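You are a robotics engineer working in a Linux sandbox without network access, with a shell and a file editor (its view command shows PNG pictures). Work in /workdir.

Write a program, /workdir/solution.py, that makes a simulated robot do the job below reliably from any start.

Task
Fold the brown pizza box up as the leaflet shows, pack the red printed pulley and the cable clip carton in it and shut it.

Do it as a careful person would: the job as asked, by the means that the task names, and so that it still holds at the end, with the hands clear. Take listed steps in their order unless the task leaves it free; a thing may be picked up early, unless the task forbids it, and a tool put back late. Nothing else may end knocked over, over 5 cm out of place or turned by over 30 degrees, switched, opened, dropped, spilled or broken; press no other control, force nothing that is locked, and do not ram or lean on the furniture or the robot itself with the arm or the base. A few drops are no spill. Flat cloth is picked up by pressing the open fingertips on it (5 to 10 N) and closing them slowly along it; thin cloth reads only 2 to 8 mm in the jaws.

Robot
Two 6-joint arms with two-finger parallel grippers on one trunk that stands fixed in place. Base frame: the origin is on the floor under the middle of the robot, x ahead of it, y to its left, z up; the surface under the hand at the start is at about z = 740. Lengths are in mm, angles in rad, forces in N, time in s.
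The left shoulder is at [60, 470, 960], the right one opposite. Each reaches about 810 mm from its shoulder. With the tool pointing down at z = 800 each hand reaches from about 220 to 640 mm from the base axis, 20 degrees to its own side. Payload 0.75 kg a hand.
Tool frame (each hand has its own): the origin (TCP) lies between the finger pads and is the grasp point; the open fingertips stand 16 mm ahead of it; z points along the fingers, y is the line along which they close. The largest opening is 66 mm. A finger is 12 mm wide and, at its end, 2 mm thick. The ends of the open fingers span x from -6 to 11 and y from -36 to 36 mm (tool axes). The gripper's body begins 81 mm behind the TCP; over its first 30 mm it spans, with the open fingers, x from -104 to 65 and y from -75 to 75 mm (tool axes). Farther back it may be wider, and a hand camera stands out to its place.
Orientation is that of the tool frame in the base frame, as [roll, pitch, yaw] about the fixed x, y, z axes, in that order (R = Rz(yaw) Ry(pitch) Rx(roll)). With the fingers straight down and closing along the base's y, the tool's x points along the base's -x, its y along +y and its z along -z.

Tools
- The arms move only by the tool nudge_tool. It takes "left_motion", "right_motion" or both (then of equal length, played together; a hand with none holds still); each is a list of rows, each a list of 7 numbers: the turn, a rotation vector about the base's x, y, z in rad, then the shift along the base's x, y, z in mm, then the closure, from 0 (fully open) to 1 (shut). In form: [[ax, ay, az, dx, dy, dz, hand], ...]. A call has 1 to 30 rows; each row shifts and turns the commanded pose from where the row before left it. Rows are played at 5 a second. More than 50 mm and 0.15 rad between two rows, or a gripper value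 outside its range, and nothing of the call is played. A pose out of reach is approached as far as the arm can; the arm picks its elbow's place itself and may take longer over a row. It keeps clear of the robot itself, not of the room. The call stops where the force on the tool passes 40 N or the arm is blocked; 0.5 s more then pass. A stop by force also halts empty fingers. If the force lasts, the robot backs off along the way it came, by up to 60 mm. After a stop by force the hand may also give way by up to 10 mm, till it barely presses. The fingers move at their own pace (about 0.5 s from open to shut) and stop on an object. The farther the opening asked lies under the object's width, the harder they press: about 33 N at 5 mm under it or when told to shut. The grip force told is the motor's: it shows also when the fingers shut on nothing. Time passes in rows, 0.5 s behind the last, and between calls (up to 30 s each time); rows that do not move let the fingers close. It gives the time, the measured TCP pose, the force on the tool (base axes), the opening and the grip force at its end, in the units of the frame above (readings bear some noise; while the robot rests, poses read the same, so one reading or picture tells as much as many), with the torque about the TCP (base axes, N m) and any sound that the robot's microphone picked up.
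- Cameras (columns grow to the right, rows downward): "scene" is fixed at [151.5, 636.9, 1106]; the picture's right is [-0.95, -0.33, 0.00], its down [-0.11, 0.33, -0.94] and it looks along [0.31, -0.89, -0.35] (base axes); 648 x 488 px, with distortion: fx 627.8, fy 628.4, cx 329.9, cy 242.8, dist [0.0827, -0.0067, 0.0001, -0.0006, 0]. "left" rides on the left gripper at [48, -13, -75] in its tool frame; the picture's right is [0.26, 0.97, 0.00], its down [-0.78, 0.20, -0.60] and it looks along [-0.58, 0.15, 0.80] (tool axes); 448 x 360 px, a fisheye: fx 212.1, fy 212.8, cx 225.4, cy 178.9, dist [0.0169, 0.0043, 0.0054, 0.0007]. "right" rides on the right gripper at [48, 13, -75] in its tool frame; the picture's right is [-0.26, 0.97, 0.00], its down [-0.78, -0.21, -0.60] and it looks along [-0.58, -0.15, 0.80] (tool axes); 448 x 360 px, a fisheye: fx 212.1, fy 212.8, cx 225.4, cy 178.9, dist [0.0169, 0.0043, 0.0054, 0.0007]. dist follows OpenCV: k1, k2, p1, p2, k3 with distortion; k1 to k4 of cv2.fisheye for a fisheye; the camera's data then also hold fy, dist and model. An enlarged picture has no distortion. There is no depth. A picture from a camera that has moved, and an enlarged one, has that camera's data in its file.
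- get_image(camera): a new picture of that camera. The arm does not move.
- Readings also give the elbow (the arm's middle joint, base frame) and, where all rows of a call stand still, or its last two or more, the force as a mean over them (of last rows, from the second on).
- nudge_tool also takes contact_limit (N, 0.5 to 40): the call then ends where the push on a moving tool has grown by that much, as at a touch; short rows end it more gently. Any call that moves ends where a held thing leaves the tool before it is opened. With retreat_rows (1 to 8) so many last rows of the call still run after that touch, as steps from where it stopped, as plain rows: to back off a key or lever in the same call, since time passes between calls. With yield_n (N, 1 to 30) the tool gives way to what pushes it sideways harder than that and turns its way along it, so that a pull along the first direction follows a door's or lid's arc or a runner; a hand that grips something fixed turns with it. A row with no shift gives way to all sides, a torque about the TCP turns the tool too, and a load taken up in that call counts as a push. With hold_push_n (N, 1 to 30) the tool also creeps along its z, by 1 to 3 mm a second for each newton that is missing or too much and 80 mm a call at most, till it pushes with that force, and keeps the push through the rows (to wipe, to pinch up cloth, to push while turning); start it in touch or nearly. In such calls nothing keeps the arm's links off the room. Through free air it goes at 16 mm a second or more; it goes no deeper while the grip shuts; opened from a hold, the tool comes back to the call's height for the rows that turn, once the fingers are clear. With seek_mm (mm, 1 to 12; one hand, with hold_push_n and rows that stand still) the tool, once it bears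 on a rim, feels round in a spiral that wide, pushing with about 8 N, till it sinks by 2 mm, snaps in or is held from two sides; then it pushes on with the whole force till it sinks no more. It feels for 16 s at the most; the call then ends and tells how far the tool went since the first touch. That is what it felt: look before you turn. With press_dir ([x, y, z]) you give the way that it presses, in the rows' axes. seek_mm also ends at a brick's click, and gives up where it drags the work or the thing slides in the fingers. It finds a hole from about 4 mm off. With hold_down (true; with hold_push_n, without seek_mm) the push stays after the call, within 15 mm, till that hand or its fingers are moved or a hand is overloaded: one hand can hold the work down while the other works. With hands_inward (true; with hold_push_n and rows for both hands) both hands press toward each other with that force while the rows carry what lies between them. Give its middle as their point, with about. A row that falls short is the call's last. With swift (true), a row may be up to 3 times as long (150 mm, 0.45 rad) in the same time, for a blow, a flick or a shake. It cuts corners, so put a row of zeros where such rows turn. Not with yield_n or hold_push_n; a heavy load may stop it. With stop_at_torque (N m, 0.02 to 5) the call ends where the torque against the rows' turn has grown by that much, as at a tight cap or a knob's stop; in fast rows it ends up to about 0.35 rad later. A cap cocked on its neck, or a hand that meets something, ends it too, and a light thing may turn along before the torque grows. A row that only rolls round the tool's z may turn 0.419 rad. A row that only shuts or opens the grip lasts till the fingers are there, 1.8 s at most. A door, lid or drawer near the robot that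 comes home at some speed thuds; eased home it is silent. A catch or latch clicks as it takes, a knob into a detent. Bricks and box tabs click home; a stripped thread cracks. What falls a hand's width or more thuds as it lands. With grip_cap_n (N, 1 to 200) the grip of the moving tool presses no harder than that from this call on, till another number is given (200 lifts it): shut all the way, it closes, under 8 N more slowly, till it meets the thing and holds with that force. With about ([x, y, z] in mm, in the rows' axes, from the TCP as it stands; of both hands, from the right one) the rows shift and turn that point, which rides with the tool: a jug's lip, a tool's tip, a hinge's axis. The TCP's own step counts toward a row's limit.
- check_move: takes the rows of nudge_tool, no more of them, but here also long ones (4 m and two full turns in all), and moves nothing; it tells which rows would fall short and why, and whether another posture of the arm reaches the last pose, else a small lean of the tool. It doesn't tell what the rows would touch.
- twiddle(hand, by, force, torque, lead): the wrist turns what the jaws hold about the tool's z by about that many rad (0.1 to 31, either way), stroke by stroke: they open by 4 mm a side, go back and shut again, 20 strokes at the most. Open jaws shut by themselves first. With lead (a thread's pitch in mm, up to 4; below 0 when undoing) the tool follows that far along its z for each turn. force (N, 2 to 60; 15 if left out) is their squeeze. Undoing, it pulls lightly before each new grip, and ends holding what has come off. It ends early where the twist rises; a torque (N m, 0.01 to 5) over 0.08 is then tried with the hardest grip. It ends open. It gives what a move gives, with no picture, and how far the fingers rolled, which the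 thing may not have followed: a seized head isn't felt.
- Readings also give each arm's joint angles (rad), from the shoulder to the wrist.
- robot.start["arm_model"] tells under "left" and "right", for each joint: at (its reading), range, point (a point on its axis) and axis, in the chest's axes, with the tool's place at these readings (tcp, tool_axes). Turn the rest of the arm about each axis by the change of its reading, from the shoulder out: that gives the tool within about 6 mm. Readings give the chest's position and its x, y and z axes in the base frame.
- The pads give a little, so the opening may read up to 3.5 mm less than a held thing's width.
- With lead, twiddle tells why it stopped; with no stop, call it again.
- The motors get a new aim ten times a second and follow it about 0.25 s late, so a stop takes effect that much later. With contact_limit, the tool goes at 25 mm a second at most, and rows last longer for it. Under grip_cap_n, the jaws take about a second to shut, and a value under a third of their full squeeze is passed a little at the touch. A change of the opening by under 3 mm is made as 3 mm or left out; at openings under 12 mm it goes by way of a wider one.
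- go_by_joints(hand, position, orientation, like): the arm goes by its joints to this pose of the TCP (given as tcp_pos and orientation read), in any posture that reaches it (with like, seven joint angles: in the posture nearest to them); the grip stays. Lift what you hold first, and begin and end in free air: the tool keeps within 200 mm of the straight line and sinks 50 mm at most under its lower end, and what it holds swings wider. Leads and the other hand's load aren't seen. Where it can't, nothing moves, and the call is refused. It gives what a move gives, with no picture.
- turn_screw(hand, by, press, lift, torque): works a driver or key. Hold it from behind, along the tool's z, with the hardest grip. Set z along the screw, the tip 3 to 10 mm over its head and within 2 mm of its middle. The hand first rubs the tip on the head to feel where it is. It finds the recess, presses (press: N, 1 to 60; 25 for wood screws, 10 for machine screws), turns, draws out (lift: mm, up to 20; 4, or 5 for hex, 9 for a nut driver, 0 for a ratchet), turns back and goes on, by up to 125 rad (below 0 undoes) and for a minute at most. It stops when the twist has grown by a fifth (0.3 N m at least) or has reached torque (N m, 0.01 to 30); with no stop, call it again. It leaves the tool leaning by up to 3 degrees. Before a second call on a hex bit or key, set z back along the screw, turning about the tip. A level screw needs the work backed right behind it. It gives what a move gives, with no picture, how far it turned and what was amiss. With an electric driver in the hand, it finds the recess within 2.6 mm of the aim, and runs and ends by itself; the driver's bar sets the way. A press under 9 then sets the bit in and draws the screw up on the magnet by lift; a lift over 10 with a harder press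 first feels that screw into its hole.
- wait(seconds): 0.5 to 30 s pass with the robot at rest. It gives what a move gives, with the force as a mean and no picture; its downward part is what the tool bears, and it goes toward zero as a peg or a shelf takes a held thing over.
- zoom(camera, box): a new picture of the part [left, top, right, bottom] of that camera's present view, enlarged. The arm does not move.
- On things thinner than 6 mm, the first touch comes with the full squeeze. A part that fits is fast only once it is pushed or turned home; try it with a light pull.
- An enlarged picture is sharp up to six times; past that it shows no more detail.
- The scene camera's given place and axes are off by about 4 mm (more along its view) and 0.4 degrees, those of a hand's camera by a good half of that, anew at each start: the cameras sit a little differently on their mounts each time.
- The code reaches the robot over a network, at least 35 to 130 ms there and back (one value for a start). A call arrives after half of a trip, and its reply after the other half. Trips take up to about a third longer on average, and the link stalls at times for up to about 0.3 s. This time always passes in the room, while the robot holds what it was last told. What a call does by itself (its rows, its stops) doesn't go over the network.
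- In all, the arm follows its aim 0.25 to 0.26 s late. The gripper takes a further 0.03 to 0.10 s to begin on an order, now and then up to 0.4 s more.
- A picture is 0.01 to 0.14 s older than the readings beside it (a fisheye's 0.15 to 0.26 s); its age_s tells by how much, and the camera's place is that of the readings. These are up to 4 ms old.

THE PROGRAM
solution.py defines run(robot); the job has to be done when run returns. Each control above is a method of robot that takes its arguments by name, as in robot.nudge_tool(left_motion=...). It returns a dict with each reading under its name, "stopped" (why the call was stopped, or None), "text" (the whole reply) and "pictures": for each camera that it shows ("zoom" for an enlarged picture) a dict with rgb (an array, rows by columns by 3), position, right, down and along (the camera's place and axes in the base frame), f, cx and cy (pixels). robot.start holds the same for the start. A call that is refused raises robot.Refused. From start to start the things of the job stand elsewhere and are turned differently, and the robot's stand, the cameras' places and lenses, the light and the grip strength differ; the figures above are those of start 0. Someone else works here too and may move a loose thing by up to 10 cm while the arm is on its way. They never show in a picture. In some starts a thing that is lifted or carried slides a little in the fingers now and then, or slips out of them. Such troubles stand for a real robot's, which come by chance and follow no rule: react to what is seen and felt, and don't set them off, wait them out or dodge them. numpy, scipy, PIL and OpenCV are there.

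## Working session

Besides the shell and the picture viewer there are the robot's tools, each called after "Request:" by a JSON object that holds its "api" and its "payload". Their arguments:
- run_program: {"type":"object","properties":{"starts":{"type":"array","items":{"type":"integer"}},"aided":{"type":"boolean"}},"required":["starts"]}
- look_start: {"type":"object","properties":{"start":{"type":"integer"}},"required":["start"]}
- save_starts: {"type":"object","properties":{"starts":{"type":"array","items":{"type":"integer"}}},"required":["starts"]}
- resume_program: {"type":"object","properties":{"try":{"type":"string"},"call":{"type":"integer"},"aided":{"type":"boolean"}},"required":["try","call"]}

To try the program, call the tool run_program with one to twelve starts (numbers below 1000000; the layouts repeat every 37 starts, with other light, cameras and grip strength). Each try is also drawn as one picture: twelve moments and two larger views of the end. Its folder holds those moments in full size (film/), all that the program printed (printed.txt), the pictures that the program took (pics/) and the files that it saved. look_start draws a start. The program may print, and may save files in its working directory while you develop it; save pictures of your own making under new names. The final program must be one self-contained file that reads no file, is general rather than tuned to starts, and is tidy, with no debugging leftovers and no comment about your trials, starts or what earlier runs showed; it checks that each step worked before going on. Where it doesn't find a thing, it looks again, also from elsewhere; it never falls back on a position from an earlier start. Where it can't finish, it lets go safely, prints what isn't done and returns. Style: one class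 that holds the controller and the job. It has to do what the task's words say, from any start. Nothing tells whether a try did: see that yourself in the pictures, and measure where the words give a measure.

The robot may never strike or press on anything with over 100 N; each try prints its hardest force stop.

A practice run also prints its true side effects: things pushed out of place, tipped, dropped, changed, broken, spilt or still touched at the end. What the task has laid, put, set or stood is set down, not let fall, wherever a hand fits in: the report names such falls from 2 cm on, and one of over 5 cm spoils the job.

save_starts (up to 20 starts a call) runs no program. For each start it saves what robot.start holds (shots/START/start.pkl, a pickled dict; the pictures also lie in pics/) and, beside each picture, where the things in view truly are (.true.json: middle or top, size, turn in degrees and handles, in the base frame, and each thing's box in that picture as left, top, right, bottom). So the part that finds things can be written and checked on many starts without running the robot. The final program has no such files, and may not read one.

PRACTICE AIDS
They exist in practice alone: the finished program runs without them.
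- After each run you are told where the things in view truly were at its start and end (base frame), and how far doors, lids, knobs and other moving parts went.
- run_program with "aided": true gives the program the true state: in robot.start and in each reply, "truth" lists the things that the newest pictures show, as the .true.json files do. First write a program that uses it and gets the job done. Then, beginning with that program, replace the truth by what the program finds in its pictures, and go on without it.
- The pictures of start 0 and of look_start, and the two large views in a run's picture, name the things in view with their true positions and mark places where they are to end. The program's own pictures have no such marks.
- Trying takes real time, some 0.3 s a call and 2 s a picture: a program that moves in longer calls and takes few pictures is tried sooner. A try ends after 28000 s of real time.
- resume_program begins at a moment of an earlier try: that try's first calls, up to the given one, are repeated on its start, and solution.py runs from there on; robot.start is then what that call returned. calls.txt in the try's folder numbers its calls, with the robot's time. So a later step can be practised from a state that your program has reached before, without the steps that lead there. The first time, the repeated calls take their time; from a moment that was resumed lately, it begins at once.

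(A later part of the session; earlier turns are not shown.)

```bash
cd /workdir/dev; cat p4_job.py p5_pack.py
```

```text
    # ------------------------------------------------------------------ folding

    def hold(self, hand, point, rotation):
        """Press the card onto the table with a shut hand."""
        self.move({hand: [self.aim((*point, z), rotation) for z in (75, 14)]}, free=True)
        self.touch_down(hand, CARD, 16)
        self.bearing = -16 * EZ
        for force in (HOLD + 6, HOLD):
            self.bearing = self.bearing + self.box_frame()[:3, :3].T @ self.force(hand) - force * EZ
            self.move({hand: [self.shifted(hand, push=self.bearing)] * 4})

    def let_go(self, hand):
        self.move({hand: [self.shifted(hand), self.shifted(hand, (0, 0, 75))]})

    def leaning(self, hand, places, yaw=-90, least=10):
        """An attitude in the base frame that leans toward the shoulder as far as it takes to reach these places."""
        ways = self.arms[hand].points[0][:2] - np.array(places)[:, :2]
        way = ways[np.linalg.norm(ways, axis=1).argmax()]
        lean = max(least, np.degrees(np.arcsin(np.clip((np.linalg.norm(way) - 550) / 216, 0, 0.62))))
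        way = unit(way) if lean > least else unit(way * (0, 1))
        return turn(np.cross(EZ, (*way, 0)), lean) @ attitude(yaw)

    def drag(self, target, spots):
        """Slide the box to x, y and yaw under both hands, which bear on these spots of it."""
        start = self.state[:3].copy()
        distance = np.linalg.norm((target - start) * (1, 1, 3))
        stages = [self.box_frame(place) for place in np.linspace(start, target, int(distance / 12) + 2)]
        paths = {hand: np.array([carry(stage, (*spot, 0)) - TABLE * EZ for stage in stages]) for hand, spot in spots.items()}
        rotations = {hand: self.leaning(hand, path, least=15) for hand, path in paths.items()}
        self.move({hand: [self.aim(path[0] + z * EZ, rotations[hand], base=GROUND) for z in (90, 16)]
                   for hand, path in paths.items()}, free=True)
        tracks = {}
        for hand, path in paths.items():
            self.touch_down(hand, CARD, 7)
            offset = self.arms[hand].goal[:3, 3] - self.aim(path[0], rotations[hand], base=GROUND).pose[:3, 3]
            pull = 2.5 * (path[-1] - path[0]) / max(np.linalg.norm(path[-1] - path[0]), 10)
            tracks[hand] = [self.aim(point + offset, rotations[hand], push=pull - 7 * EZ, base=GROUND) for point in (*path[1:], path[-1])]
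            tracks[hand] += [self.aim(path[-1] + offset + z * EZ, rotations[hand], push=-down * EZ, base=GROUND)
                             for z, down in ((0, 5), (0, 5), (6, 0), (40, 0))]
        self.move(tracks)
        self.state[:3] = target

    def hook(self, panel, hand, level, rotation):
        """The geometry of catching a panel's free edge with one open finger."""
        _, crease, axis, outline = PANELS[panel]
        out = np.cross(EZ, axis)
        root = np.array([*crease, 0]) * np.abs(out) + level * np.abs(axis)
        finger = np.sign(rotation[:, 1] @ out)

        def at(reach, z, inward=0.0, down=0.0, stride=45.0, width=SPAN):
            return self.aim(root + reach * out + z * EZ, rotation, width, finger, stride, -inward * out - down * EZ)

        def brace(force):
            return self.shifted(OTHER[hand], push=force * out + self.bearing)

        return at, brace, (np.array(outline) @ out[:2]).max() - root @ out, finger

    def crack(self, panel, hand, level, rotation):
        """Shove a flat panel's edge and raise it till its crease gives, so that it stays a little off the table."""
        at, brace, length, finger = self.hook(panel, hand, level, rotation)
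        self.move({hand: [at(length - 8, 75), at(length - 8, 20)]}, free=True)
        self.look(hand)
        clearing = [at(length - 8, 11), at(length + 22, 10, stride=8)] if panel.startswith("far") else []
        self.move({hand: clearing + [at(length + 5, 10)]}, free=True)
        ground = self.touch_down(hand, 0, 9, finger)
        self.move({hand: [at(length, ground, SHOVE * share, 6) for share in (0.2, 0.4)]})
        down, shares = np.clip(15 - self.force(hand)[2], -4, 10), np.linspace(0.4, 1, 5)
        self.move({hand: [at(length, ground, SHOVE * share, down) for share in shares],
                   OTHER[hand]: [brace(0.56 * SHOVE * share ** 2) for share in shares]})
        start, goal, height = self.tip(hand, finger), 0.0, 0.0
        for step in range(7):
            goal += np.clip(0.6 * (0.39 * length - height), 2.5, 8) if step else 0.36 * length
            self.move({hand: [at(np.sqrt(length ** 2 - height ** 2) - 2, ground + goal, SHOVE, 0, 2.5)]})
            tip = self.tip(hand, finger)
            height = tip[2] - start[2]
            if height > 0.33 * length or np.linalg.norm((tip - start)[:2]) > 12:
                break
        peak = np.arcsin(np.clip(height / length, 0, 0.9))
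        easing = ((0.3, 1), (0.5, 0.9), (0.7, 0.7), (0.85, 0.5), (0.9, 0.3), (0.9, 0.1))
        self.move({hand: [at(length * np.cos(peak * (1 - back)), ground + length * np.sin(peak * (1 - back)), share * SHOVE)
                          for back, share in easing] + [at(length + 7, ground + 4)],
                   OTHER[hand]: [brace(0.56 * SHOVE * share) for _, share in easing] + [brace(0)]})
        self.expect({panel: 4}, 3)

    def bend(self, panel, hand, level, rotation, peak, dwell=0):
        """Reach under a panel's raised edge with one open finger and bend it over to the peak angle."""
        at, brace, length, finger = self.hook(panel, hand, level, rotation)
        first = np.radians(self.angle(panel))
        edge, ground = length * np.cos(first), max(length * np.sin(first) - 10, 0)
        above = [at(edge + 10, 75)] if self.tip(hand)[2] > 50 else []
        self.move({hand: above + [at(edge + 7, max(ground, 10))]}, free=True)
        ground = self.touch_down(hand, 0, 4, finger) if ground < 4 else ground
        reserve = length * np.sin(first) - ground
        self.move({hand: [at(edge, ground, force, 2) for force in (3, 6)]})
        angles = np.linspace(first, np.radians(70), 14)
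        forces = np.interp(angles - first, np.radians([0, 15, 35, 55]), [8, 13, 11, 6])
        self.move({hand: [at(length * np.cos(a) - 1, length * np.sin(a) - reserve, force) for a, force in zip(angles, forces)],
                   OTHER[hand]: [brace(0.5 * force) for force in forces]})
        radius = length - 10
        angles = np.radians(np.linspace(75, peak, 8))
        self.move({hand: [at(radius * np.cos(a) + 1.3 * np.sin(a), 1.3 + radius * np.sin(a) - 1.3 * np.cos(a),
                             5 * np.sin(a), -5 * np.cos(a), width=30) for a in angles],
                   OTHER[hand]: [brace(0)]})
        self.dwell(dwell)
        self.move({hand: [at(0, length, width=30), at(30, length + 12, width=30), at(34, length + 40, width=30)]})

    def behind(self, panel, point, angle, rotation, depth, force=0.0, width=0.0, finger=0, **others):
        """A waypoint at which a finger (0: both, shut), reaching this deep behind a panel, holds it at an angle."""
        pose = self.folded(**{panel: angle}, **others)[panel]
        normal = pose[:3, 2]
        corners = [(x, side * y, -back) for back in (0, depth) for x in (-5 - 0.385 * back, 5 + 0.21 * back)
                   for y in (0.083 * back, 1.2 + 0.46 * back) for side in ([finger] if finger else (-1, 1))]
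        standoff = (corners @ rotation.T @ normal).max()
        return self.aim(carry(pose, (*point, -standoff)), rotation, width, finger, push=force * normal)

    def sweep_ear(self, ear, hand, rotation, peak, dwell=4):
        """Push a standing ear inward about its crease, low down so that its wall stays upright."""
        point = np.sign(PANELS[ear][3][0]) * (93, 128)
        finger = np.sign(rotation[0, 1] * point[0])

        def at(angle, force=0.0, width=30):
            return self.behind(ear, point, angle, rotation, 30, force, width, finger)

        start = at(self.angle(ear) - 26, width=48)
        self.move({hand: [raised(start, 60), raised(start, 12)]}, free=True)
        self.move({hand: [at(angle, 1) for angle in np.linspace(self.angle(ear) - 10, peak, 14)]})
        self.dwell(dwell)
        self.move({hand: [at(peak - 30), at(peak - 60), raised(at(peak - 65), 60)]})
        self.expect({ear: 0.59 * peak}, 6)

    def check_grip(self, hand, width, thing):
        if not max(0.8, width - 4) < self.opening(hand) < width + 4:
            raise Trouble(f"the {hand} hand has no proper hold of {thing}")

    def grip_wall(self, hand, level, rotation):
        """Take the near wall between the fingers from above."""
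        self.move({hand: [self.aim((-88, level, z), rotation, SPAN) for z in (85, 50)]}, free=True)
        self.move({hand: [self.aim((-88, level, 22), rotation, SPAN)]}, free=True)
        self.move({hand: [self.aim((x, level, 22), rotation, width) for x, width in ((-86, 40), (-83, 20), (-81.5, 0), (-81.5, 0))]})
        self.check_grip(hand, CARD, "the near wall")

    def on_inner(self, x, angles, rotation, width, side, force, reach=178, stride=45.0):
        """A waypoint at which one fingertip bears on the back of the inner wall."""
        pose = self.folded(front=angles[0], rim=angles[1], inner=angles[2])["inner"]
        return self.aim(carry(pose, (x, reach, 0)), rotation, width, side * np.sign(rotation[1, 1]), stride, force * pose[:3, 2])

    def raise_front(self, place):
        grip, lean, x = attitude(-90, 0, -25), attitude(0, 0, 33), -44
        finger = np.sign(lean[1, 1])
        self.move({"right": [self.aim((-81.5, 0, 50), grip, stride=8),
                             self.aim((-81.5, 0, 50), grip, stride=12, base=self.box_frame(place))]})
        self.state[:3] = place
        self.move({"right": [self.aim((-81.5, 0, 50), grip)],
                   "left": [self.aim((x, 205, z), lean, 44, finger) for z in (90, 18)]}, free=True)
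        self.move({"left": [self.aim((x, 202, 11), lean, 44, finger)]}, free=True)
        ground = self.touch_down("left", 0, 3, finger)
        self.move({"left": [self.aim((x, y, ground + 3.5), lean, 44, finger, 5) for y in (200, 178)]})
        self.move({"right": [self.aim((-81.5, 0, 22), grip, stride=5)] + [self.aim((-81.5, 0, 22), grip, push=-15 * EZ)] * 2})
        track = []
        for front in range(10, 91, 3):
            give = np.interp(front, [0, 20, 45], [0, 20, 12])
            pose = self.folded(front=front, rim=0.6 * give, inner=0.45 * give)["inner"]
            slope = np.radians(max(52, front + 1.05 * give))
            tip = carry(pose, (x, 192, 0)) - np.interp(front, [10, 40], [18, 14]) * np.array([0, np.cos(slope), np.sin(slope)])
            push = np.interp(front, [10, 20, 60], [2.5, 4.5, 3]) * (turn(EX, front + 10) @ EZ)
            track.append(self.aim(tip + ground * EZ, lean, 44, finger, push=push))
        self.move({"left": track})

    def slide_box(self, place):
        """Take the box by its front wall and slide it to x, y and yaw."""
        grip, start = attitude(0, -12), self.state[:3].copy()
        self.move({"left": [self.aim((0, 83, z), grip, 40) for z in (100, 62)]}, free=True)
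        self.move({"left": [self.aim((0, 83, 24), grip, 40)] * 3 + [self.aim((0, 83, 24), grip)] * 2})
        self.check_grip("left", 9, "the front wall")
        count = int(np.linalg.norm((place - start) * (1, 1, 3)) / 20) + 2
        stages = [self.box_frame(stage) for stage in np.linspace(start, place, count)]
        self.move({"left": [self.aim((0, 83, 27), grip, base=stage) for stage in stages]
                   + [self.aim((0, 83, 23), grip, base=stages[-1])]})
        self.state[:3] = place
        self.move({"left": [self.aim((0, 83, 23), grip, 30)] * 2 + [self.aim((0, 83, 75), grip, 30)]})

    def on_lid(self, back, lid, point, rotation, width=0.0, side=0, force=0.0, along=0.0, off=0.0):
        """A waypoint at which a fingertip bears on the lid's outside, at X and a distance from its crease."""
        pose = self.folded(back=back, lid=lid)["lid"]
        return self.aim(carry(pose, (point[0], -135.7 - point[1], -off)), rotation, width, side * np.sign(rotation[1, 1]),
                        push=pose[:3, :3] @ (0, along, force))

    def against(self, panel, point, rotation, width=0.0, side=0, force=0.0, off=0.0, stride=45.0, **angles):
        """A waypoint at which a fingertip (the one toward side * Y) bears on a panel's outside at these crease angles."""
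        pose = self.folded(**angles)[panel]
        return self.aim(carry(pose, (*point, -off)), rotation, width, side * np.sign(rotation[1, 1]), stride, force * pose[:3, 2])

    def raise_back(self):
        """Lift the lid by its flap, pulling it taut so that the back wall's crease gives, then push the wall upright."""
        def on_flap(back, lid, flap, width=0.0, pull=0.0, depth=26):
            poses = self.folded(back=back, lid=lid, flap=flap)
            return self.aim(carry(poses["flap"], (0, -339 + depth, CARD / 2)), attitude(0, 0, back + lid + flap - 90), width,
                            push=poses["lid"][:3, :3] @ (0, -pull, 0.25 * pull))

        flap = self.angle("flap") + 5
        self.move({"right": [on_flap(0, 0, flap, 30, depth=depth) for depth in (-40, -8)]}, free=True)
        self.move({"right": [on_flap(0, 0, flap, 30)] * 3 + [on_flap(0, 0, flap)] * 2})
        self.check_grip("right", CARD, "the flap")
        lifts = np.arange(2, 52, 4)
        self.move({"right": [on_flap(lift - lid, lid, flap - lift / 3, pull=pull) for lift, lid, pull
                             in zip(lifts, np.interp(lifts, [0, 25, 50], [0, 10, 5]), np.interp(lifts, [0, 14, 38, 50], [0, 9, 9, 3]))]})
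        self.dwell(3)

        def under(back, lid, force=0.0, reach=151):
            return self.against("lid", (0, -135.7 - reach), attitude(0, 0, -45 - back / 9), SPAN, -1, force, back=back, lid=lid)

        self.move({"right": [on_flap(back, 1, flap - back / 3) for back in (36, 26, 16)] + [on_flap(16, 1, flap - 12, SPAN)] * 3
                   + [under(4, 0)]})
        self.move({"right": [under(back, 8, 1) for back in range(6, 91, 7)] + [under(90, lid, 2) for lid in (14, 20, 26, 32)]})
        self.dwell(8)
        self.move({"right": [under(back, lid) for back, lid in ((90, 15), (75, 12), (60, 12), (45, 10))]
                   + [under(45, 10, reach=175), under(45, 5, reach=225)]})

    def astride(self, lid, flap, reach=27, force=0.0, off=0.0):
        """A waypoint with one fingertip on the lid and the other on its flap, this far from the crease, pushing it in."""
        poses = self.folded(back=89, lid=lid, flap=flap)
        top, front = carry(poses["lid"], (0, -278, 0)), carry(poses["flap"], (0, -298.7 - reach, -off))
        _, ahead, up = front - top
        return self.aim((top + front) / 2, attitude(0, 0, np.degrees(np.arctan2(-up, ahead))), np.hypot(ahead, up),
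                        push=poses["lid"][:3, :3] @ (0, force, 0))

    # ------------------------------------------------------------------ packing

    def park(self, hand, x=510, y=190, z=160, lean=20):
        """Hold a hand over its own side of the table, with its camera toward the middle."""
        side = OUTWARD[hand]
        self.move({hand: [self.aim((x, side * y, z), attitude(-90 * side, -lean, 0.5 * side * lean), SPAN, base=GROUND)]}, free=True)

    def search(self, name):
        """Look for a thing from one place after another."""
        for place in ((), (570, 220, 170, 25), (440, 140, 190, 6), (360, 140, 190, 6), (540, 310, 190, 10)):
            found = []
            for hand in HANDS:
                self.park(hand, *place)
                found.append(self.find_item(self.picture(hand), name))
            quality, place = max(found, key=lambda match: match[0])
            if quality > 0.5:
                return place
        raise Trouble(f"the {name} is nowhere to be seen")

    def close_look(self, name, hand, place, rotation):
        """Hover near a thing and find it anew; None if it is not there."""
        hover = self.aim(rotation @ (22, 0, -60) + (*place[:2], ITEM_HEIGHT), rotation, SPAN, base=GROUND)
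        self.move({hand: [raised(hover, 45), hover]}, free=True)
        quality, seen = self.find_item(self.picture(hand), name, yaws=place[2] + np.arange(-30, 31, 30))
        return seen if quality > 0.55 and np.linalg.norm(seen[:2] - place[:2]) < 40 else None

    def reaching(self, hand, place):
        """An attitude in the base frame that leans toward the shoulder as far as it takes to reach a place."""
        way = place[:2] - self.arms[hand].points[0][:2]
        lean = np.degrees(np.arcsin(np.clip((np.linalg.norm(way) - 560) / 216, 0.1, 0.75)))
        return turn(EZ, np.degrees(np.arctan2(way[1], way[0]))) @ attitude(0, -lean)

    def draw_near(self, name, hand, place):
        """Press on a thing and slide it to where the hand can take it from straight above."""
        short = place[:2] + 45 * unit(self.arms[hand].points[0][:2] - place[:2])
        place = self.close_look(name, hand, place, self.reaching(hand, short))
        if place is None:
            return None
        target = np.array([512, OUTWARD[hand] * max(140, OUTWARD[hand] * place[1])])
        first, pull = self.reaching(hand, place), np.r_[2 * unit(target - place[:2]), -6]
        self.move({hand: [self.aim((*place[:2], z), first, base=GROUND) for z in (45, ITEM_HEIGHT + 10)]}, free=True)
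        height, track = self.touch_down(hand, ITEM_HEIGHT, 6), []
        for point in np.linspace(place[:2], target, int(np.linalg.norm(target - place[:2]) / 10) + 2)[1:]:
            rotation = self.reaching(hand, point)
            z = height + 5 * (abs(rotation[2, 0]) - abs(first[2, 0]))
            track.append(self.aim((*point, z), rotation, push=pull, base=GROUND))
        self.move({hand: track + [self.aim((*target, z + up), rotation, push=-down * EZ, base=GROUND)
                                  for up, down in ((0, 4), (6, 0), (60, 0))]})
        return np.r_[target, place[2]]

    def put_in(self, name, hand, place):
        """Take a thing from straight above and set it down on the box's floor; tells whether it is seen there."""
        item = ITEMS[name]
        for _ in range(2):
            place = self.close_look(name, hand, place, attitude(place[2] % 180 - 90 if item.plain else 0))
            if place is None:
                return False
        grip, inside = attitude(place[2] % 180 - 90 if item.plain else 0), attitude(90)

        def at(z, width, stride=45.0):
            return self.aim((*place[:2], z), grip, width, stride=stride, base=GROUND)

        self.move({hand: [at(45, SPAN), at(28, SPAN)]}, free=True)
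        self.move({hand: [at(5, SPAN, 8)] * 3}, free=True)
        self.move({hand: [at(5, 0)] * 6}, grip_cap_n=20)
        self.check_grip(hand, item.width, "the " + name)
        width = self.opening(hand)
        self.move({hand: [at(20, 0, 8), at(75, 0, 20), self.aim((0, item.slot, 75), inside, stride=25)]}, free=True)
        self.move({hand: [self.aim((0, item.slot, 18), inside, stride=15)]}, free=True)
        self.move({hand: [self.aim((0, item.slot, 3 + CARD), inside, stride=4, push=-2 * EZ)] * 2})
        self.move({hand: [self.shifted(hand, width=width + 14)] * 3 + [self.shifted(hand, (0, 0, 100), width + 14, 20),
                                                                     self.aim((0, item.slot + 15, 110), inside, SPAN)]},
                  free=True, grip_cap_n=200)
        quality, place = self.find_item(self.picture(hand), name, CARD)
        self.park(hand)
        return quality > 0.4 and np.abs(carry(np.linalg.inv(self.box_frame()), (*place[:2], 0))[:2]).max() < 62
```

```bash
cd /workdir/dev; cat p6_run.py; cat t23.py ld.py
```

```text
    # ------------------------------------------------------------------ the steps

    def survey(self, yaws):
        """Look the table over from high up with both hands and find the box."""
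        if self.angle("back") > 20:
            for hand in HANDS:
                self.park(hand, 450, 230, 260, 0)
        else:
            y = self.state[1] if self.room else 20
            self.move({"left": [self.aim((380, y + 150, 230), attitude(-90, 0, 5), SPAN, base=GROUND)],
                       "right": [self.aim((380, y - 170, 230), attitude(0, 0, -15), SPAN, base=GROUND)]}, free=True)
        views = [self.picture(hand) for hand in HANDS]
        self.judge(views, [{}, *self.doubts], yaws)
        return views

    def find_blank(self):
        self.room = self.measure_room(self.survey(range(-180, 180, 20)))

    def inspect(self):
        """Measure the box's place from close by."""
        if self.locked:
            self.move({"left": [self.aim((0, 110, 130), attitude(0, -15, 0), SPAN)],
                       "right": [self.aim((440, -300, 200), attitude(0, 0, -30), SPAN, base=GROUND)]}, free=True)
        else:
            self.move({"left": [self.aim((0, 90, 140), attitude(-90, 0, 10), SPAN)],
                       "right": [self.aim((0, -130, 140), attitude(-90, 0, -20), SPAN)]}, free=True)
        self.loosen(slice(0, 3), [8, 8, 3])
        self.look("left", 28)
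        if not self.locked:
            self.look("right")

    def bring(self, place):
        """Move the box to about this x, y and yaw, unless it stands there."""
        for slack in (1, 1, 1.3, 1.6, 2):
            if np.abs((self.state[:3] - place) / (8, 12, 5)).max() < slack:
                return
            if self.locked:
                if slack == 1:
                    self.inspect()
                self.slide_box(np.array(place, float))
            else:
                flat = self.angle("far wall") < 20
                levels = {"left": 100 if flat else 20, "right": -130}
                self.drag(np.array(place, float), {
                    hand: (np.clip(350 - carry(self.box_frame(), (0, level, 0))[0], -55, 55) * flat, level)
                    for hand, level in levels.items()})
            self.inspect()
        raise Trouble("the box can't be brought into place")

    def wall_place(self, side="near"):
        """Where the walls are folded: the far one close to the robot, clear of the things beyond it."""
        return 356 if side == "far" else max(388, self.room.near + 156), max(55, self.room.right + 365), -5

    def fold_up(self, panel, hand, level, rotation, peak, dwell, holder, view_from):
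        """Fold a flat panel up while the other hand holds the card down, and see that it stands."""
        if self.angle(panel) > 0.42 * peak:
            return
        self.doubts = [{panel: angle} for angle in (0.6 * peak if dwell else 0.47 * peak, 0.25 * peak, 4)]
        self.hold(OTHER[hand], *holder)
        if self.angle(panel) < 15:
            self.crack(panel, hand, level, rotation)
        self.bend(panel, hand, level, rotation, peak, dwell)
        self.move({hand: [view_from]}, free=True)
        self.judge([self.picture(hand)], self.doubts)
        if self.angle(panel) < 0.38 * peak:
            raise Trouble(f"the {panel} does not stand")
        self.let_go(OTHER[hand])

    def fold_wall(self, side):
        self.bring(self.wall_place(side))
        rotation, peak = (attitude(-85, 5, 30), 140) if side == "far" else (attitude(-95, -5, 15), 135)
        level, sign = np.clip(107 - self.state[1], 0, 52), SIDES[side]
        self.fold_up(side + " wall", "left", level, rotation, peak, 12, ((-15 * sign, level - 6), attitude(-90, 0, -37)),
                     self.aim((95 * sign, level + 25, 130), attitude(-90, 0, 15), SPAN))

    def fold_ears(self, end, hand, rotation, peak, dwell, least, view_from):
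        """Sweep both ears of one end inward till they stay past the least angle."""
        ears = [f"{side} {end} ear" for side in SIDES]
        for _ in range(3):
            self.move({hand: [view_from]}, free=True)
            view = self.look(hand)
            short = [ear for ear in ears if self.read_crease(view, ear, -16, 120) < least]
            if not short:
                return
            for ear in short:
                self.sweep_ear(ear, hand, rotation, peak, dwell)
        raise Trouble(f"the {end} ears don't stay in")

    def fold_back_ears(self):
        self.bring(self.wall_place())
        view_from = self.aim((0, -135, 110), attitude(-90, 0, -25), SPAN)
        self.move({"right": [view_from]}, free=True)
        self.hold("left", (0, 10), attitude(-90, 0, 30))
        self.fold_ears("back", "right", attitude(-90, 0, -25), 135, 4, 60, view_from)
        self.let_go("left")

    def hold_near_wall(self):
        """The right hand takes the near wall and keeps the box down by it, unless it does so already."""
        grip = attitude(-90, 0, -25)
        if 0.8 < self.opening("right") < 6:
            return
        self.move({"left": [self.aim((0, 130, 130), attitude(-90, 0, 20), SPAN)],
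                   "right": [self.aim((-40, -20, 110), grip, SPAN)]}, free=True)
        self.look("right")
        self.grip_wall("right", 0, grip)
        self.move({"right": [self.aim((-81.5, 0, 22), grip, push=-15 * EZ)] * 2})
        self.expect({"near wall": 90}, 2)

    def fold_front_ears(self):
        self.bring(self.wall_place())
        self.hold_near_wall()
        self.fold_ears("front", "left", attitude(-90, 0, 27), 135, 4, 65, self.aim((0, 120, 125), attitude(-90, 0, 20), SPAN))

    def fold_front(self):
        """Raise the front wall and bend its top over; both spring half way back."""
        self.hold_near_wall()
        self.doubts = [{"front": front, "rim": rim, "inner": 2} for front, rim in ((50, 48), (48, 5), (10, 5))]
        lean, (x, y, yaw) = attitude(0, 0, 33), self.state[:3]
        self.move({"left": [self.aim((0, 150, 130), attitude(0, 0, 25), SPAN)]}, free=True)
        self.raise_front((x, min(y, self.room.left - 205), yaw))
        self.move({"left": [self.on_inner(-44, (90, rim, inner), lean, 24, 1, force, stride=4)
                            for rim, inner, force in ((25, 10, 7), (40, 10, 6), (55, 8, 5), (70, 8, 4), (85, 8, 3))]})
        self.dwell(3)
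        self.move({"left": [self.on_inner(-44, angles, lean, 24, 1, 0) for angles in ((90, 70, 0), (80, 50, 0), (60, 40, 0), (45, 35, 0))]
                   + [self.aim((-44, 150, 110), lean, 24, 1), self.aim((0, 150, 115), attitude(0, 0, 20), 60, -1)]}, free=True)
        self.loosen(slice(0, 3), [4, 4, 2])
        self.judge([self.picture("left")], self.doubts)
        if min(self.angle("front"), self.angle("rim")) < 28:
            raise Trouble("the front wall does not stand")

    def roll_inner_wall(self):
        """Bring the front wall upright again and roll the inner wall down into the box with one finger."""
        front, rim, inner = (self.angle(panel) for panel in ("front", "rim", "inner"))
        self.move({"left": [raised(self.on_inner(0, (front - 8, rim - 5, inner), attitude(0, 0, 20), 60, -1, 0, 176), z)
                            for z in (30, 0)]}, free=True)
        track = [self.on_inner(0, (front + (90 - front) * share, rim + (88 - rim) * share, inner + 5 * share),
                               attitude(0, 0, 20 - 17 * share), 60, -1, 4 * share, 176, stride=6) for share in (0.3, 0.6, 0.8, 1)]
        for angle, force in ((15, 7), (25, 8), (40, 6), (55, 5), (66, 4)):
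            y = carry(self.folded(front=90, rim=92, inner=angle)["inner"], (0, 176, 0))[1]
            if angle > inner:
                track += [self.on_inner(0, (90, 92, angle), attitude(0), min(60, 91 - y), -1, force, 176, stride=4)] * 2
        self.move({"left": track})

    def pinch_inner_wall(self, width):
        """Pinch the double wall, rocking the hand to ease the tabs over the floor. Tells whether it lies close."""
        def at(z, width=0.0, lean=0.0):
            return self.aim((0, 83.2, z), attitude(0, 0, lean), width)

        for width in (width, 26, 26):
            self.move({"left": [at(12, width, -3)] * 3 + [at(12, 0, lean) for lean in (1, 5, 5, -3, 5, -3, 5, 0)]})
            close = self.opening("left") < 13
            if close:
                break
        if close and not self.clicks:
            self.move({"left": [at(12)] * 3}, grip_cap_n=8)
            self.move({"left": [self.aim((0, 83.2, z), attitude(0), stride=2, push=-push * EZ) for z, push in ((8, 6), (6, 10), (6, 10))]})
        self.move({"left": [at(12, width) for width in (14, 14, 30, 30)] + [at(75, 30)]}, grip_cap_n=200)
        return close

    def press_rim(self):
        """Bear on top of the double wall, harder and harder, till its tabs click."""
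        self.move({"left": [self.aim((0, 80, z), attitude(-90, 0, 8)) for z in (80, 62)]}, free=True)
        self.touch_down("left", 53, 10)
        for force in (15, 20, 25, 30):
            if not self.clicks and self.force("left")[2] < 27:
                self.move({"left": [self.shifted("left", push=-force * EZ)] * 3})
        self.let_go("left")

    def lock_front(self):
        """Roll the inner wall down into the box and press its tabs into their slots."""
        self.hold_near_wall()
        if self.angle("front") < 78:
            self.clicks, self.doubts = 0, [{"front": 51, "rim": 48, "inner": max(12, self.angle("inner"))}]
            self.roll_inner_wall()
        else:
            self.move({"left": [self.aim((0, 83.2, z), attitude(0), 50) for z in (100, 60)]}, free=True)
        self.doubts = [{"front": 89.5, "rim": 83, "inner": 96.5}, {"front": 51, "rim": 55, "inner": 45}]
        self.pinch_inner_wall(50)
        self.move({"left": [self.aim((0, 110, 130), attitude(0, 0, 15), SPAN)]}, free=True)
        if self.judge([self.picture("left")], self.doubts):
            raise Trouble("the double wall has sprung open")
        if not self.clicks:
            self.press_rim()
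        if not self.clicks:
            raise Trouble("the tabs have not clicked")
        self.expect({"front": 89.5, "rim": 83, "inner": 96.5,
                     **{f"{side} {part}": 89.5 for side in SIDES for part in ("wall", "front ear")}}, 0.7)
        self.locked, grip = True, attitude(-90, 0, -25)
        self.move({"right": [self.aim((-81.5, 0, z), grip, width) for z, width in ((22, 0), (22, 30), (22, 30), (90, 30))]})

    def lid_place(self, side="near"):
        return 360 if side == "far" else max(380, self.room.near + 148), max(150, self.room.right + 400), 0

    def fold_wing(self, side):
        self.bring(self.lid_place(side))
        view_from = self.aim((0, -265, 130), attitude(-90, 0, -20), SPAN)
        self.move({"left": [self.aim((0, -120, 130), attitude(-90, 0, 25))], "right": [view_from]}, free=True)
        rotation = attitude(-95, 5, -28) if side == "far" else attitude(-85, -5, -22)
        self.fold_up(side + " wing", "right", -248, rotation, 165, 8, ((-15 * SIDES[side], -203), attitude(-90, 0, 35)), view_from)

    def fold_flap(self):
        self.bring(self.lid_place())
        view_from = self.aim((-10, -335, 120), attitude(-60, -5, -25), SPAN)
        self.move({"right": [view_from]}, free=True)
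        self.fold_up("flap", "right", -15, attitude(-5, -28, -5), 112, 0, ((20, -202), attitude(-65, 0, 32)), view_from)

    def fold_back(self):
        """Set the back ears square, so that they leave room for the back wall, and raise that wall."""
        self.bring(self.lid_place())
        view_from = self.aim((0, -190, 120), attitude(-90, 0, -35), SPAN)
        self.move({"left": [self.aim((0, -100, 130), attitude(-45, 0, 25)), self.aim((0, 25, 110), attitude(0, 0, 27))]}, free=True)
        self.hold("left", (0, 25), attitude(0, 0, 27))
        self.fold_ears("back", "right", attitude(-90, 0, -35), 155, 8, 86, view_from)
        self.move({"right": [self.aim((0, -250, 130), attitude(-45, 0, -35), SPAN), self.aim((0, -340, 100), attitude(0, 0, -33), 30)]},
                  free=True)
        self.read_crease(self.look("right"), "flap", 20, 90)
        self.doubts = [{"back": back, "lid": lid} for back, lid in ((44, 16), (20, 5), (10, 45))]
        self.raise_back()
        self.let_go("left")
        self.judge([self.picture(hand) for hand in HANDS], self.doubts)
        if self.angle("back") < 28:
            raise Trouble("the back wall does not stand")

    def pack(self, name):
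        """Fetch a thing with the nearer hand and set it down in the box, whose lid is turned toward the robot."""
        self.bring((max(340, self.room.near + 110), 0, -90))
        for _ in range(6):
            place = self.search(name)
            hand = "left" if place[1] > 0 else "right"
            if np.linalg.norm(place[:2] - self.arms[hand].points[0][:2]) > 575 or place[0] < 500:
                place = self.draw_near(name, hand, place)
            if place is not None and self.put_in(name, hand, place):
                return
        raise Trouble(f"the {name} can't be taken")

    def bring_lid_over(self):
        """The right hand pushes the lid over while the left holds the box; then the left takes the lid and the right the box."""
        steep, behind = attitude(0, 0, 50), attitude(0, 0, -45)
        self.move({"left": [self.aim((0, 80, z), steep) for z in (90, 62)]}, free=True)
        self.touch_down("left", 52, 12)

        def on_lid(back, lid, reach=80, force=0.0, off=0.0):
            return self.on_lid(back, lid, (0, reach), attitude(0, 0, -60), force=force, along=-force / 2, off=off)

        back, lid, flap = (self.angle(panel) for panel in ("back", "lid", "flap"))
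        self.move({"right": [on_lid(back, lid, reach, off=off) for reach, off in ((190, 60), (110, 40), (80, 10))]}, free=True)
        self.move({"right": [on_lid(up, max(over, lid), force=2) for up, over in ((55, 18), (65, 22), (75, 26), (85, 30), (90, 35))]},
                  free=True)
        self.move({"right": [on_lid(90, over, force=2) for over in (max(42, lid), max(50, lid), 56)]}, free=True)
        self.move({"left": [self.shifted("left"), self.aim((0, 125, 70), steep), self.aim((0, 125, 165), attitude(0, 0, 25), SPAN)]},
                  free=True)
        self.expect({"back": 90, "lid": 56}, 3)
        self.expect({"flap": flap}, 6)
        self.loosen(slice(0, 3), [2, 6, 1])
        self.look("left")
        lid, flap = self.angle("back") + self.angle("lid") - 89, self.angle("flap")
        self.move({"left": [raised(self.astride(lid, flap, off=4), z) for z in (25, 8)]}, free=True)
        self.move({"left": [self.astride(over, flap, off=4) for over in np.linspace(lid, max(lid + 4, 64), 3)]}, free=True)
        self.move({"right": [on_lid(90, 56, off=15), self.aim((0, -100, 90), attitude(0, 0, -55)), self.aim((0, -108, 46), behind)]},
                  free=True)
        self.move({"right": [self.aim((0, -88, 46), behind, stride=6, push=EY)]})

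    def tuck_flap(self):
        """Bend the flap well in, then lower the lid till the flap's edge is behind the front wall."""
        def play(stages, spare):
            for lid, flap, reach, force in stages:
                force = np.clip(force - spare, 0, 5)
                self.press_on({"left": [self.astride(lid, flap, reach, force)],
                               "right": [self.aim((0, -88, 46), attitude(0, 0, -45), push=(1 + force) * EY)]})
                if self.opening("left") > self.arms["left"].width + 7:
                    raise Trouble("a finger has slid off the flap")
                spare += self.lag("left") @ self.folded(back=89, lid=lid)["lid"][:3, 1] / 6
            return spare

        spare = play([(64, 70, 27, 1), (64, 83, 27, 2), (64, 96, 27, 3), (64, 108, 27, 3.5)], 0)
        for more in (0, 6, 12):
            play([(65, 116 + more, 27, 3.5), (70.5, 116 + more, 27, 3.5), (75.5, 114 + more, 26, 3.5), (79.5, 108 + more, 25, 3)], spare)
            if self.lag("left")[2] < 5:
                return
        raise Trouble("the flap does not go in")

    def on_top(self, lid, lean, width, push=1.0):
        """A waypoint at which the finger nearer to the back wall presses on the lid's free end."""
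        point = carry(self.folded(back=89, lid=lid)["lid"], (0, -278, 0))
        return self.aim(point, attitude(0, 0, lean), width, -1, 6, -push * EZ)

    def shut_lid(self):
        behind = attitude(0, 0, -45)
        if self.angle("back") + self.angle("lid") < 150:
            self.bring((380, 60, 0))
            self.move({"left": [self.aim((0, 90, 130), attitude(0, 0, 25), SPAN)],
                       "right": [self.aim((-40, -290, 150), behind, SPAN)]}, free=True)
            self.look("right")
            self.look("left")
            self.doubts = [{"back": back, "lid": lid, "flap": flap}
                           for back, lid, flap in ((88, 92, 88), (88, 84, 85), (51, 35, 68), (51, 52, 55))]
            self.bring_lid_over()
            self.tuck_flap()
            for stage in ((80, 40, 35), (82, 20, 43), (84, 0, 40)):
                self.press_on({"left": [self.on_top(*stage)], "right": [self.aim((0, -88, 46), behind, push=2 * EY)]})
        else:
            self.move({"left": [raised(self.on_top(84, 0, 30, 0), z) for z in (60, 0)]}, free=True)
        self.press_on({"left": [self.on_top(87, 0, 30, 2)]})
        self.move({"left": [self.on_top(90, 0, 30, 2.5)] * 3})
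        height = self.tip("left", -1)[2]
        self.dwell(6)
        self.move({"left": [self.shifted("left", (0, 0, z), stride=stride) for z, stride in ((8, 4), (60, 45))]
                   + [self.aim((0, 170, 200), attitude(0, 0, 25), SPAN)],
                   "right": [self.shifted("right", (0, -25, 5)), self.aim((0, -230, 120), behind, SPAN)]}, free=True)
        self.loosen(slice(0, 3), [4, 6, 2])
        if self.judge([self.picture(hand) for hand in HANDS], self.doubts) > 1 or height > 58:
            raise Trouble("the lid is not shut")

    def withdraw(self):
        """Stop pushing, let go, and draw each hand back along its own axis."""
        with suppress(Trouble):
            self.move({hand: [self.shifted(hand)] * 2 for hand in HANDS})
        for hand in reversed(HANDS):
            with suppress(Trouble):
                self.move({hand: [self.shifted(hand, width=min(SPAN, self.opening(hand) + 14))] * 3}, grip_cap_n=200)
            for _ in range(5):
                if self.tip(hand)[2] < 160:
                    with suppress(Trouble):
                        self.move({hand: [self.shifted(hand, -50 * self.box_frame()[:3, :3].T @ self.pose(hand)[:3, 2], stride=17)]})

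    def attempt(self, step, *arguments):
        """Do a step; after a trouble, clear the hands, find the box anew and try again."""
        self.doubts = []
        for tries_left in (3, 2, 1, 0):
            try:
                if tries_left < 3 and self.room:
                    self.survey(self.state[2] + np.arange(-40, 41, 20))
                return step(*arguments)
            except Trouble as trouble:
                print(f"{step.__name__} {' '.join(arguments)}: {trouble}")
                self.withdraw()
                if not tries_left:
                    raise

    def steps(self):
        return [("find the blank", self.find_blank),
                *((f"fold the {side} wall up", self.fold_wall, side) for side in ("far", "near")),
                ("fold the back ears in", self.fold_back_ears),
                ("fold the front ears in", self.fold_front_ears),
                ("fold the front wall up", self.fold_front),
                ("lock the inner wall's tabs", self.lock_front),
                *((f"fold the {side} wing in", self.fold_wing, side) for side in ("far", "near")),
                ("fold the flap in", self.fold_flap),
                ("fold the back wall up", self.fold_back),
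                *((f"pack the {name}", self.pack, name) for name in ITEMS),
                ("shut the lid", self.shut_lid)]

    def work(self):
        for hand in HANDS:
            self.fit_fingers(self.prepared(hand, self.reading["pictures"][hand]))
        steps = self.steps()
        for index, (_, *step) in enumerate(steps):
            try:
                self.attempt(*step)
            except Trouble:
                print("Not done:", ", ".join(what for what, *_ in steps[index:]))
                return
        print("The box is folded, packed and shut.")


def run(robot):
    Job(robot).work()
from ld import *
np.set_printoptions(precision=2,suppress=True,linewidth=200)
for run in sorted(glob.glob('/workdir/runs/063_start*')):
    name=run.split('/')[-1]; ps=pics(name); E=[];C=[]
    for k,p in enumerate(ps[:-1]):
        j=ps[k+1]['job']; 
        if j.room is None or p['cam']!='left': continue
        v=j.prepared(p['cam'],p['pic']); t=j.table_tint(v)
        lg=np.log(v.rgb); ref=np.percentile(v.rgb[...,0],80)
        m=cv2.erode(j.box_mask(v),np.ones((13,13)))*v.usable>0
        if m.sum()>5000: C.append(np.r_[np.percentile(v.brown[m]-t,[5,50,95,99.5])])
        e=j.from_above(v,v.brown-t,0,(300,j.room.left-6),(600,j.room.left+14),1); u=j.from_above(v,v.usable,0,(300,j.room.left-6),(600,j.room.left+14),1)
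        ok=u.min(1)>0.5
        if ok.sum()>60: E.append(np.percentile(e[ok].max(1),[20,50,80]))
    print(name,'card',np.median(C,0),'max',np.max(C,0),'edging',np.median(E,0) if E else None,len(E))
import pickle,zlib,glob,numpy as np
src=''.join(open('/workdir/dev/'+p).read() for p in ['p1_head.py','p2_motion.py','p3_vision.py']+(['p4_job.py','p5_pack.py','p6_run.py'] if glob.glob('/workdir/dev/p4_job.py') else []))
exec(src)
np.set_printoptions(precision=2,suppress=True,linewidth=200)
def load(run,mark):
    n,b=pickle.load(open(glob.glob('/workdir/runs/'+run+'*/states.pkl')[0],'rb'))[mark]
    j=Job.__new__(Job); vars(j).update(pickle.loads(zlib.decompress(b))); return j
def pics(run):
    out=[]
    for p in pickle.load(open(glob.glob('/workdir/runs/'+run+'*/pics.pkl')[0],'rb')):
        j=Job.__new__(Job); vars(j).update(pickle.loads(zlib.decompress(p['state']))); p['job']=j; out.append(p)
    return out
```

```bash
cd /workdir; ./ls_ 063 | grep -E "start|!!"; cat dev/mont.py; cat dev/harness.py; ls runs | tail -15
```

```text
063_start11
063_start12
063_start15
   !! #185  fold_wing far: the far wing does not stand
063_start17
   !! #346  pack carton: the left hand finds nothing to bear on
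063_start37
063_start38
063_start39
   !! #389  shut_lid : the box does not look as expected
063_start40
063_start41
   !! #100  fold_wall near: the near wall does not stand
063_start42
   !! #305  pack carton: the left hand has no proper hold of the front wall
   !! #321  pack carton: the left hand has no proper hold of the front wall
   !! #337  pack carton: the left hand has no proper hold of the front wall
   !! #353  pack carton: the left hand has no proper hold of the front wall
   !! #359  EXC Trouble('the left hand has no proper hold of the front wall')
063_start43
   !! #387  shut_lid : the box does not look as expected
063_start44
   !! #335  pack carton: the left hand can't reach [650.  16. 799.]
   !! #357  pack carton: the left hand can't reach [652.  16. 799.]
   !! #379  pack carton: the left hand can't reach [656.  11. 799.]
   !! #401  pack carton: the left hand can't reach [661.  10. 799.]
   !! #409  EXC Trouble("the left hand can't reach [661.  10. 799.]")
#!/usr/bin/env python3
# mont.py run n n n [run: ...] -> /tmp/m.png ; D=1 draws the estimate
import sys,os
from ld import *
ims=[]
for spec in ' '.join(sys.argv[1:]).split(','):
    a=spec.split(); ps=pics(a[0]); sel=[int(x) for x in a[1:]]
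    for k,p in enumerate(ps):
        if sel and p['n'] not in sel: continue
        im=np.ascontiguousarray(p['pic']['rgb'][...,::-1]); j=p['job']
        if os.environ.get('D'):
            v=j.prepared(p['cam'],p['pic'])
            if os.environ['D']=='2' and k+1<len(ps): j.state=ps[k+1]['job'].state
            for name,pose in j.folded().items():
                c=np.array(PANELS[name][3],float); ring=np.concatenate([np.linspace(a_,b_,8,endpoint=False) for a_,b_ in zip(c,np.roll(c,-1,0))])
                cv2.polylines(im,[np.round(project(v.lens,carry(j.box_to_camera(v)@pose,np.c_[ring,np.full(len(ring),1.3)]))).astype(np.int32)],True,(0,255,0),1)
        cv2.putText(im,'%s %d %s'%(a[0][:3]+a[0][9:],p['n'],p['cam'][0]),(5,18),0,0.6,(0,255,255),2); ims.append(im)
ims=ims[:12]
while len(ims)%3: ims.append(ims[0]*0)
cv2.imwrite('/tmp/m.png',np.vstack([np.hstack(ims[i:i+3]) for i in range(0,len(ims),3)]))

import pickle, time, base64, traceback, zlib
np.set_printoptions(precision=1,suppress=True,linewidth=200)
SHORT={'right side':'nS','left side':'fS','right front ear':'nFE','left front ear':'fFE','right back ear':'nBE','left back ear':'fBE','front wall':'FW','wall top':'WT','inner wall':'IW','back wall':'BW','lid':'LID','right lid wing':'nW','left lid wing':'fW','lid flap':'FL'}
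class Watchdog(BaseException): pass
class Proxy:
    def __init__(s,robot,calls,limit,simlimit):
        s._r=robot; s.start=robot.start; s.Refused=robot.Refused; s.n=calls; s.n0=calls; s.limit=limit; s.simlimit=simlimit; s.t0=robot.start.get('t',0); s.t=s.t0
        s.out=open('log.txt','w'); s.truth={}; s.pics=[]; s.note(robot.start); s.job=None; s.states={}; s.raw=[]
    def note(s,r):
        s.fresh=set()
        for t in r.get('truth') or []: s.truth[t['name']]=t; s.fresh.add(t['name'])
    def tr(s):
        b=s.truth.get('brown pizza box')
        if not b: return ''
        return 'box[%d %d %d] %.0f%s '%(*b['centre'],(b['yaw'])%360-180,' t%s'%b['tilt'] if b.get('tilt') else '')+' '.join('%s=%.1f'%(v,s.truth['brown pizza box '+k]['now']) for k,v in SHORT.items() if 'brown pizza box '+k in s.fresh and abs(s.truth['brown pizza box '+k]['now'])>0.45)
    pending=None
    def flush(s):
        p,s.pending=s.pending,None
        if p: p()
    def log(s,*a):
        s.flush()
        print(*a,file=s.out); s.out.flush()
    def __getattr__(s,name):
        def call(**kw):
            s.n+=1; n=s.n
            if s.n-s.n0>s.limit or s.t-s.t0>s.simlimit: raise Watchdog('limit')
            j=s.job; s.flush()
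            r=getattr(s._r,name)(**kw); s.note(r); s.t=r.get('t',s.t)
            if name in('get_image','zoom') and j is not None:
                s.pics.append(dict(n=s.n,cam=kw['camera'],pic=list(r['pictures'].values())[0],truth=r.get('truth'),state=s.dump()))
                s.log('#%d pic %s'%(s.n,kw['camera']),s.tr())
            elif 't' in r and j is not None:
                s.raw.append((s.n,{k:v for k,v in r.items() if k!='pictures'},{h:a.command.copy() for h,a in j.arms.items()}))
                ex=[l for l in r['text'].split('\n') if not l.startswith(('t:','left_','right_','chest','left joints','right joints','stops so far'))]
                s.pending=lambda: s.log('#%d %.0fs'%(n,s.t),*['%s tip%s lag%s F%s w%.0f'%(h[0].upper(),j.tip(h),j.lag(h),j.box_frame()[:3,:3].T@j.force(h),r[h+'_gripper_width']) for h in HANDS if h+'_motion' in kw or (name=='wait' and kw['seconds']>1)],s.tr(),*[('!! '+e[:200]) for e in ex])
            return r
        return call
    def dump(s):
        d={k:v for k,v in vars(s.job).items() if k!='robot' and not callable(v)}
        d['reading']={k:v for k,v in d['reading'].items() if k not in('pictures','truth')}
        return zlib.compress(pickle.dumps(d))
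    def mark(s,name):
        s.states[name]=(s.n,s.dump()); s.log('== mark',name,'call',s.n); pickle.dump(s.states,open('states.pkl','wb'))
def run(robot):
    P=Proxy(robot,RESUME[0] if RESUME else 0,CALL_LIMIT,SIM_LIMIT)
    if RESUME:
        j=Job.__new__(Job); vars(j).update(pickle.loads(zlib.decompress(base64.b64decode(RESUME[1])))); j.robot=P; vars(j).setdefault("settled",False); vars(j).setdefault("doubts",[])
    else: j=Job(P)
    P.job=j
    try: experiment(j,P)
    except BaseException as e:
        P.log(traceback.format_exc()[-900:]); print('EXC',repr(e)[:200])
    pickle.dump(P.pics,open('pics.pkl','wb')); pickle.dump(P.raw,open('raw.pkl','wb'))
import os,re
START=int(re.search(r'start(\d+)',os.getcwd()).group(1)) if re.search(r'start(\d+)',os.getcwd()) else 0
def look(j,P,h,reach=12):
    v=j.picture(h); sh=j.fit_box(v,reach)
    P.log('  fit',h,round(sh,2),j.state[:3],' '.join('%s=%.0f'%(k,j.angle(k)) for k in CREASE if abs(j.angle(k))>1),'dq',(j.joint_offsets(h)*1000).round())
    return sh
def ang(P,n): return P.truth['brown pizza box '+{v:k for k,v in SHORT.items()}[n]]['now']

NAMES={'nS':'near wall','fS':'far wall','nFE':'near front ear','fFE':'far front ear','nBE':'near back ear','fBE':'far back ear','FW':'front','WT':'rim','IW':'inner','BW':'back','LID':'lid','nW':'near wing','fW':'far wing','FL':'flap'}
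def opening(j,P):
    for h in HANDS: j.fit_fingers(j.prepared(h,j.reading['pictures'][h]))
    W=frame(position=(0,0,TABLE))
    j.move({'left':[j.aim((380,170,230),attitude(-90,0,5),66,base=W)],'right':[j.aim((380,-150,230),attitude(0,0,-15),66,base=W)]},free=True)
    j.find_blank(j.picture('left')); look(j,P,'right',28)
def cheat(j,P,h,sig=(3,3,1)):
    v=j.picture(h)
    j.expect({n:ang(P,k) for k,n in NAMES.items() if 'brown pizza box '+{v:k for k,v in SHORT.items()}[k] in P.truth},1.5); j.loosen(slice(0,3),sig)
    sh=j.fit_box(v,12); P.log('  fit',h,round(sh,2),j.state[:3])

def align(j,P,target):
    for k in range(3):
        err=j.state[:3]-target
        if np.abs(err/(8,12,4)).max()<1: break
        spots={}
        for h,Y in (('left',100),('right',-130)):
            x=carry(j.box_frame(),(0,Y,0))[0]; spots[h]=(np.clip(350-x,-55,55),Y)
        j.drag(np.array(target,float),spots)
        j.move({'left':[j.aim((0,90,140),attitude(-90,0,10),66)],'right':[j.aim((0,-130,140),attitude(-90,0,-20),66)]},free=True)
        look(j,P,'left',28); look(j,P,'right')
062_start17
062_start18
062_start19
063_start11
063_start12
063_start15
063_start17
063_start37
063_start38
063_start39
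063_start40
063_start41
063_start42
063_start43
063_start44
```

```bash
cd /workdir; grep pic runs/063_start42/log.txt | tail -12 | cut -c1-120; cd dev; D=2 python3 mont.py "063_start42 298 300 301 302 303 312 313 315 316"
```

```text
#299 pic left box[381 152 741] 1 nS=89.8 fS=88.8 nFE=89.6 fFE=89.6 nBE=95.4 fBE=95.2 FW=89.5 WT=81.6 IW=97.5 BW=43.4 LID
#300 pic right box[381 152 741] 1 nS=89.8 fS=88.8 nFE=89.6 fFE=89.6 nBE=95.4 fBE=95.2 FW=89.5 WT=81.6 IW=97.5 BW=43.4 LI
#303 pic left box[381 152 741] 1 nS=89.8 fS=88.8 nFE=89.6 fFE=89.6 nBE=95.4 fBE=95.2 FW=89.5 WT=81.6 IW=97.5 BW=43.4
#315 pic left box[381 146 741] 1 nS=89.8 fS=88.9 nFE=89.6 fFE=89.6 fBE=95.0 FW=89.5 WT=81.9 IW=97.2 LID=14.8 fW=102.1 FL
#316 pic right box[381 146 741] 1 nS=89.8 fS=88.9 nFE=89.6 fFE=89.6 fBE=95.0 FW=89.5 WT=81.9 IW=97.2 LID=14.8 fW=102.1 F
#319 pic left box[381 146 741] 1 nS=89.8 fS=88.9 nFE=89.6 fFE=89.6 nBE=95.2 fBE=95.0 FW=89.5 WT=81.9 IW=97.2 FL=55.6
#331 pic left box[381 146 741] 1 nS=89.8 fS=88.9 nFE=89.6 fFE=89.6 fBE=95.0 FW=89.5 WT=81.9 IW=97.2 LID=14.8 fW=102.1 FL
#332 pic right box[381 146 741] 1 nS=89.8 fS=88.9 nFE=89.6 fFE=89.6 fBE=95.0 FW=89.5 WT=81.9 IW=97.2 LID=14.8 fW=102.1 F
#335 pic left box[381 146 741] 1 nS=89.8 fS=88.9 nFE=89.6 fFE=89.6 nBE=95.2 fBE=95.0 FW=89.5 WT=81.9 IW=97.2 FL=55.6
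#347 pic left box[381 146 741] 1 nS=89.8 fS=88.9 nFE=89.6 fFE=89.6 fBE=95.0 FW=89.5 WT=81.9 IW=97.2 LID=14.8 fW=102.1 FL
#348 pic right box[381 146 741] 1 nS=89.8 fS=88.9 nFE=89.6 fFE=89.6 fBE=95.0 FW=89.5 WT=81.9 IW=97.2 LID=14.8 fW=102.1 F
#351 pic left box[381 146 741] 1 nS=89.8 fS=88.9 nFE=89.6 fFE=89.6 nBE=95.2 fBE=95.0 FW=89.5 WT=81.9 IW=97.2 FL=55.6
```

```bash
cd /workdir/dev; D=2 python3 mont.py "063_start42 299 300 303 315 316 319"
```

```text
(no output)
```

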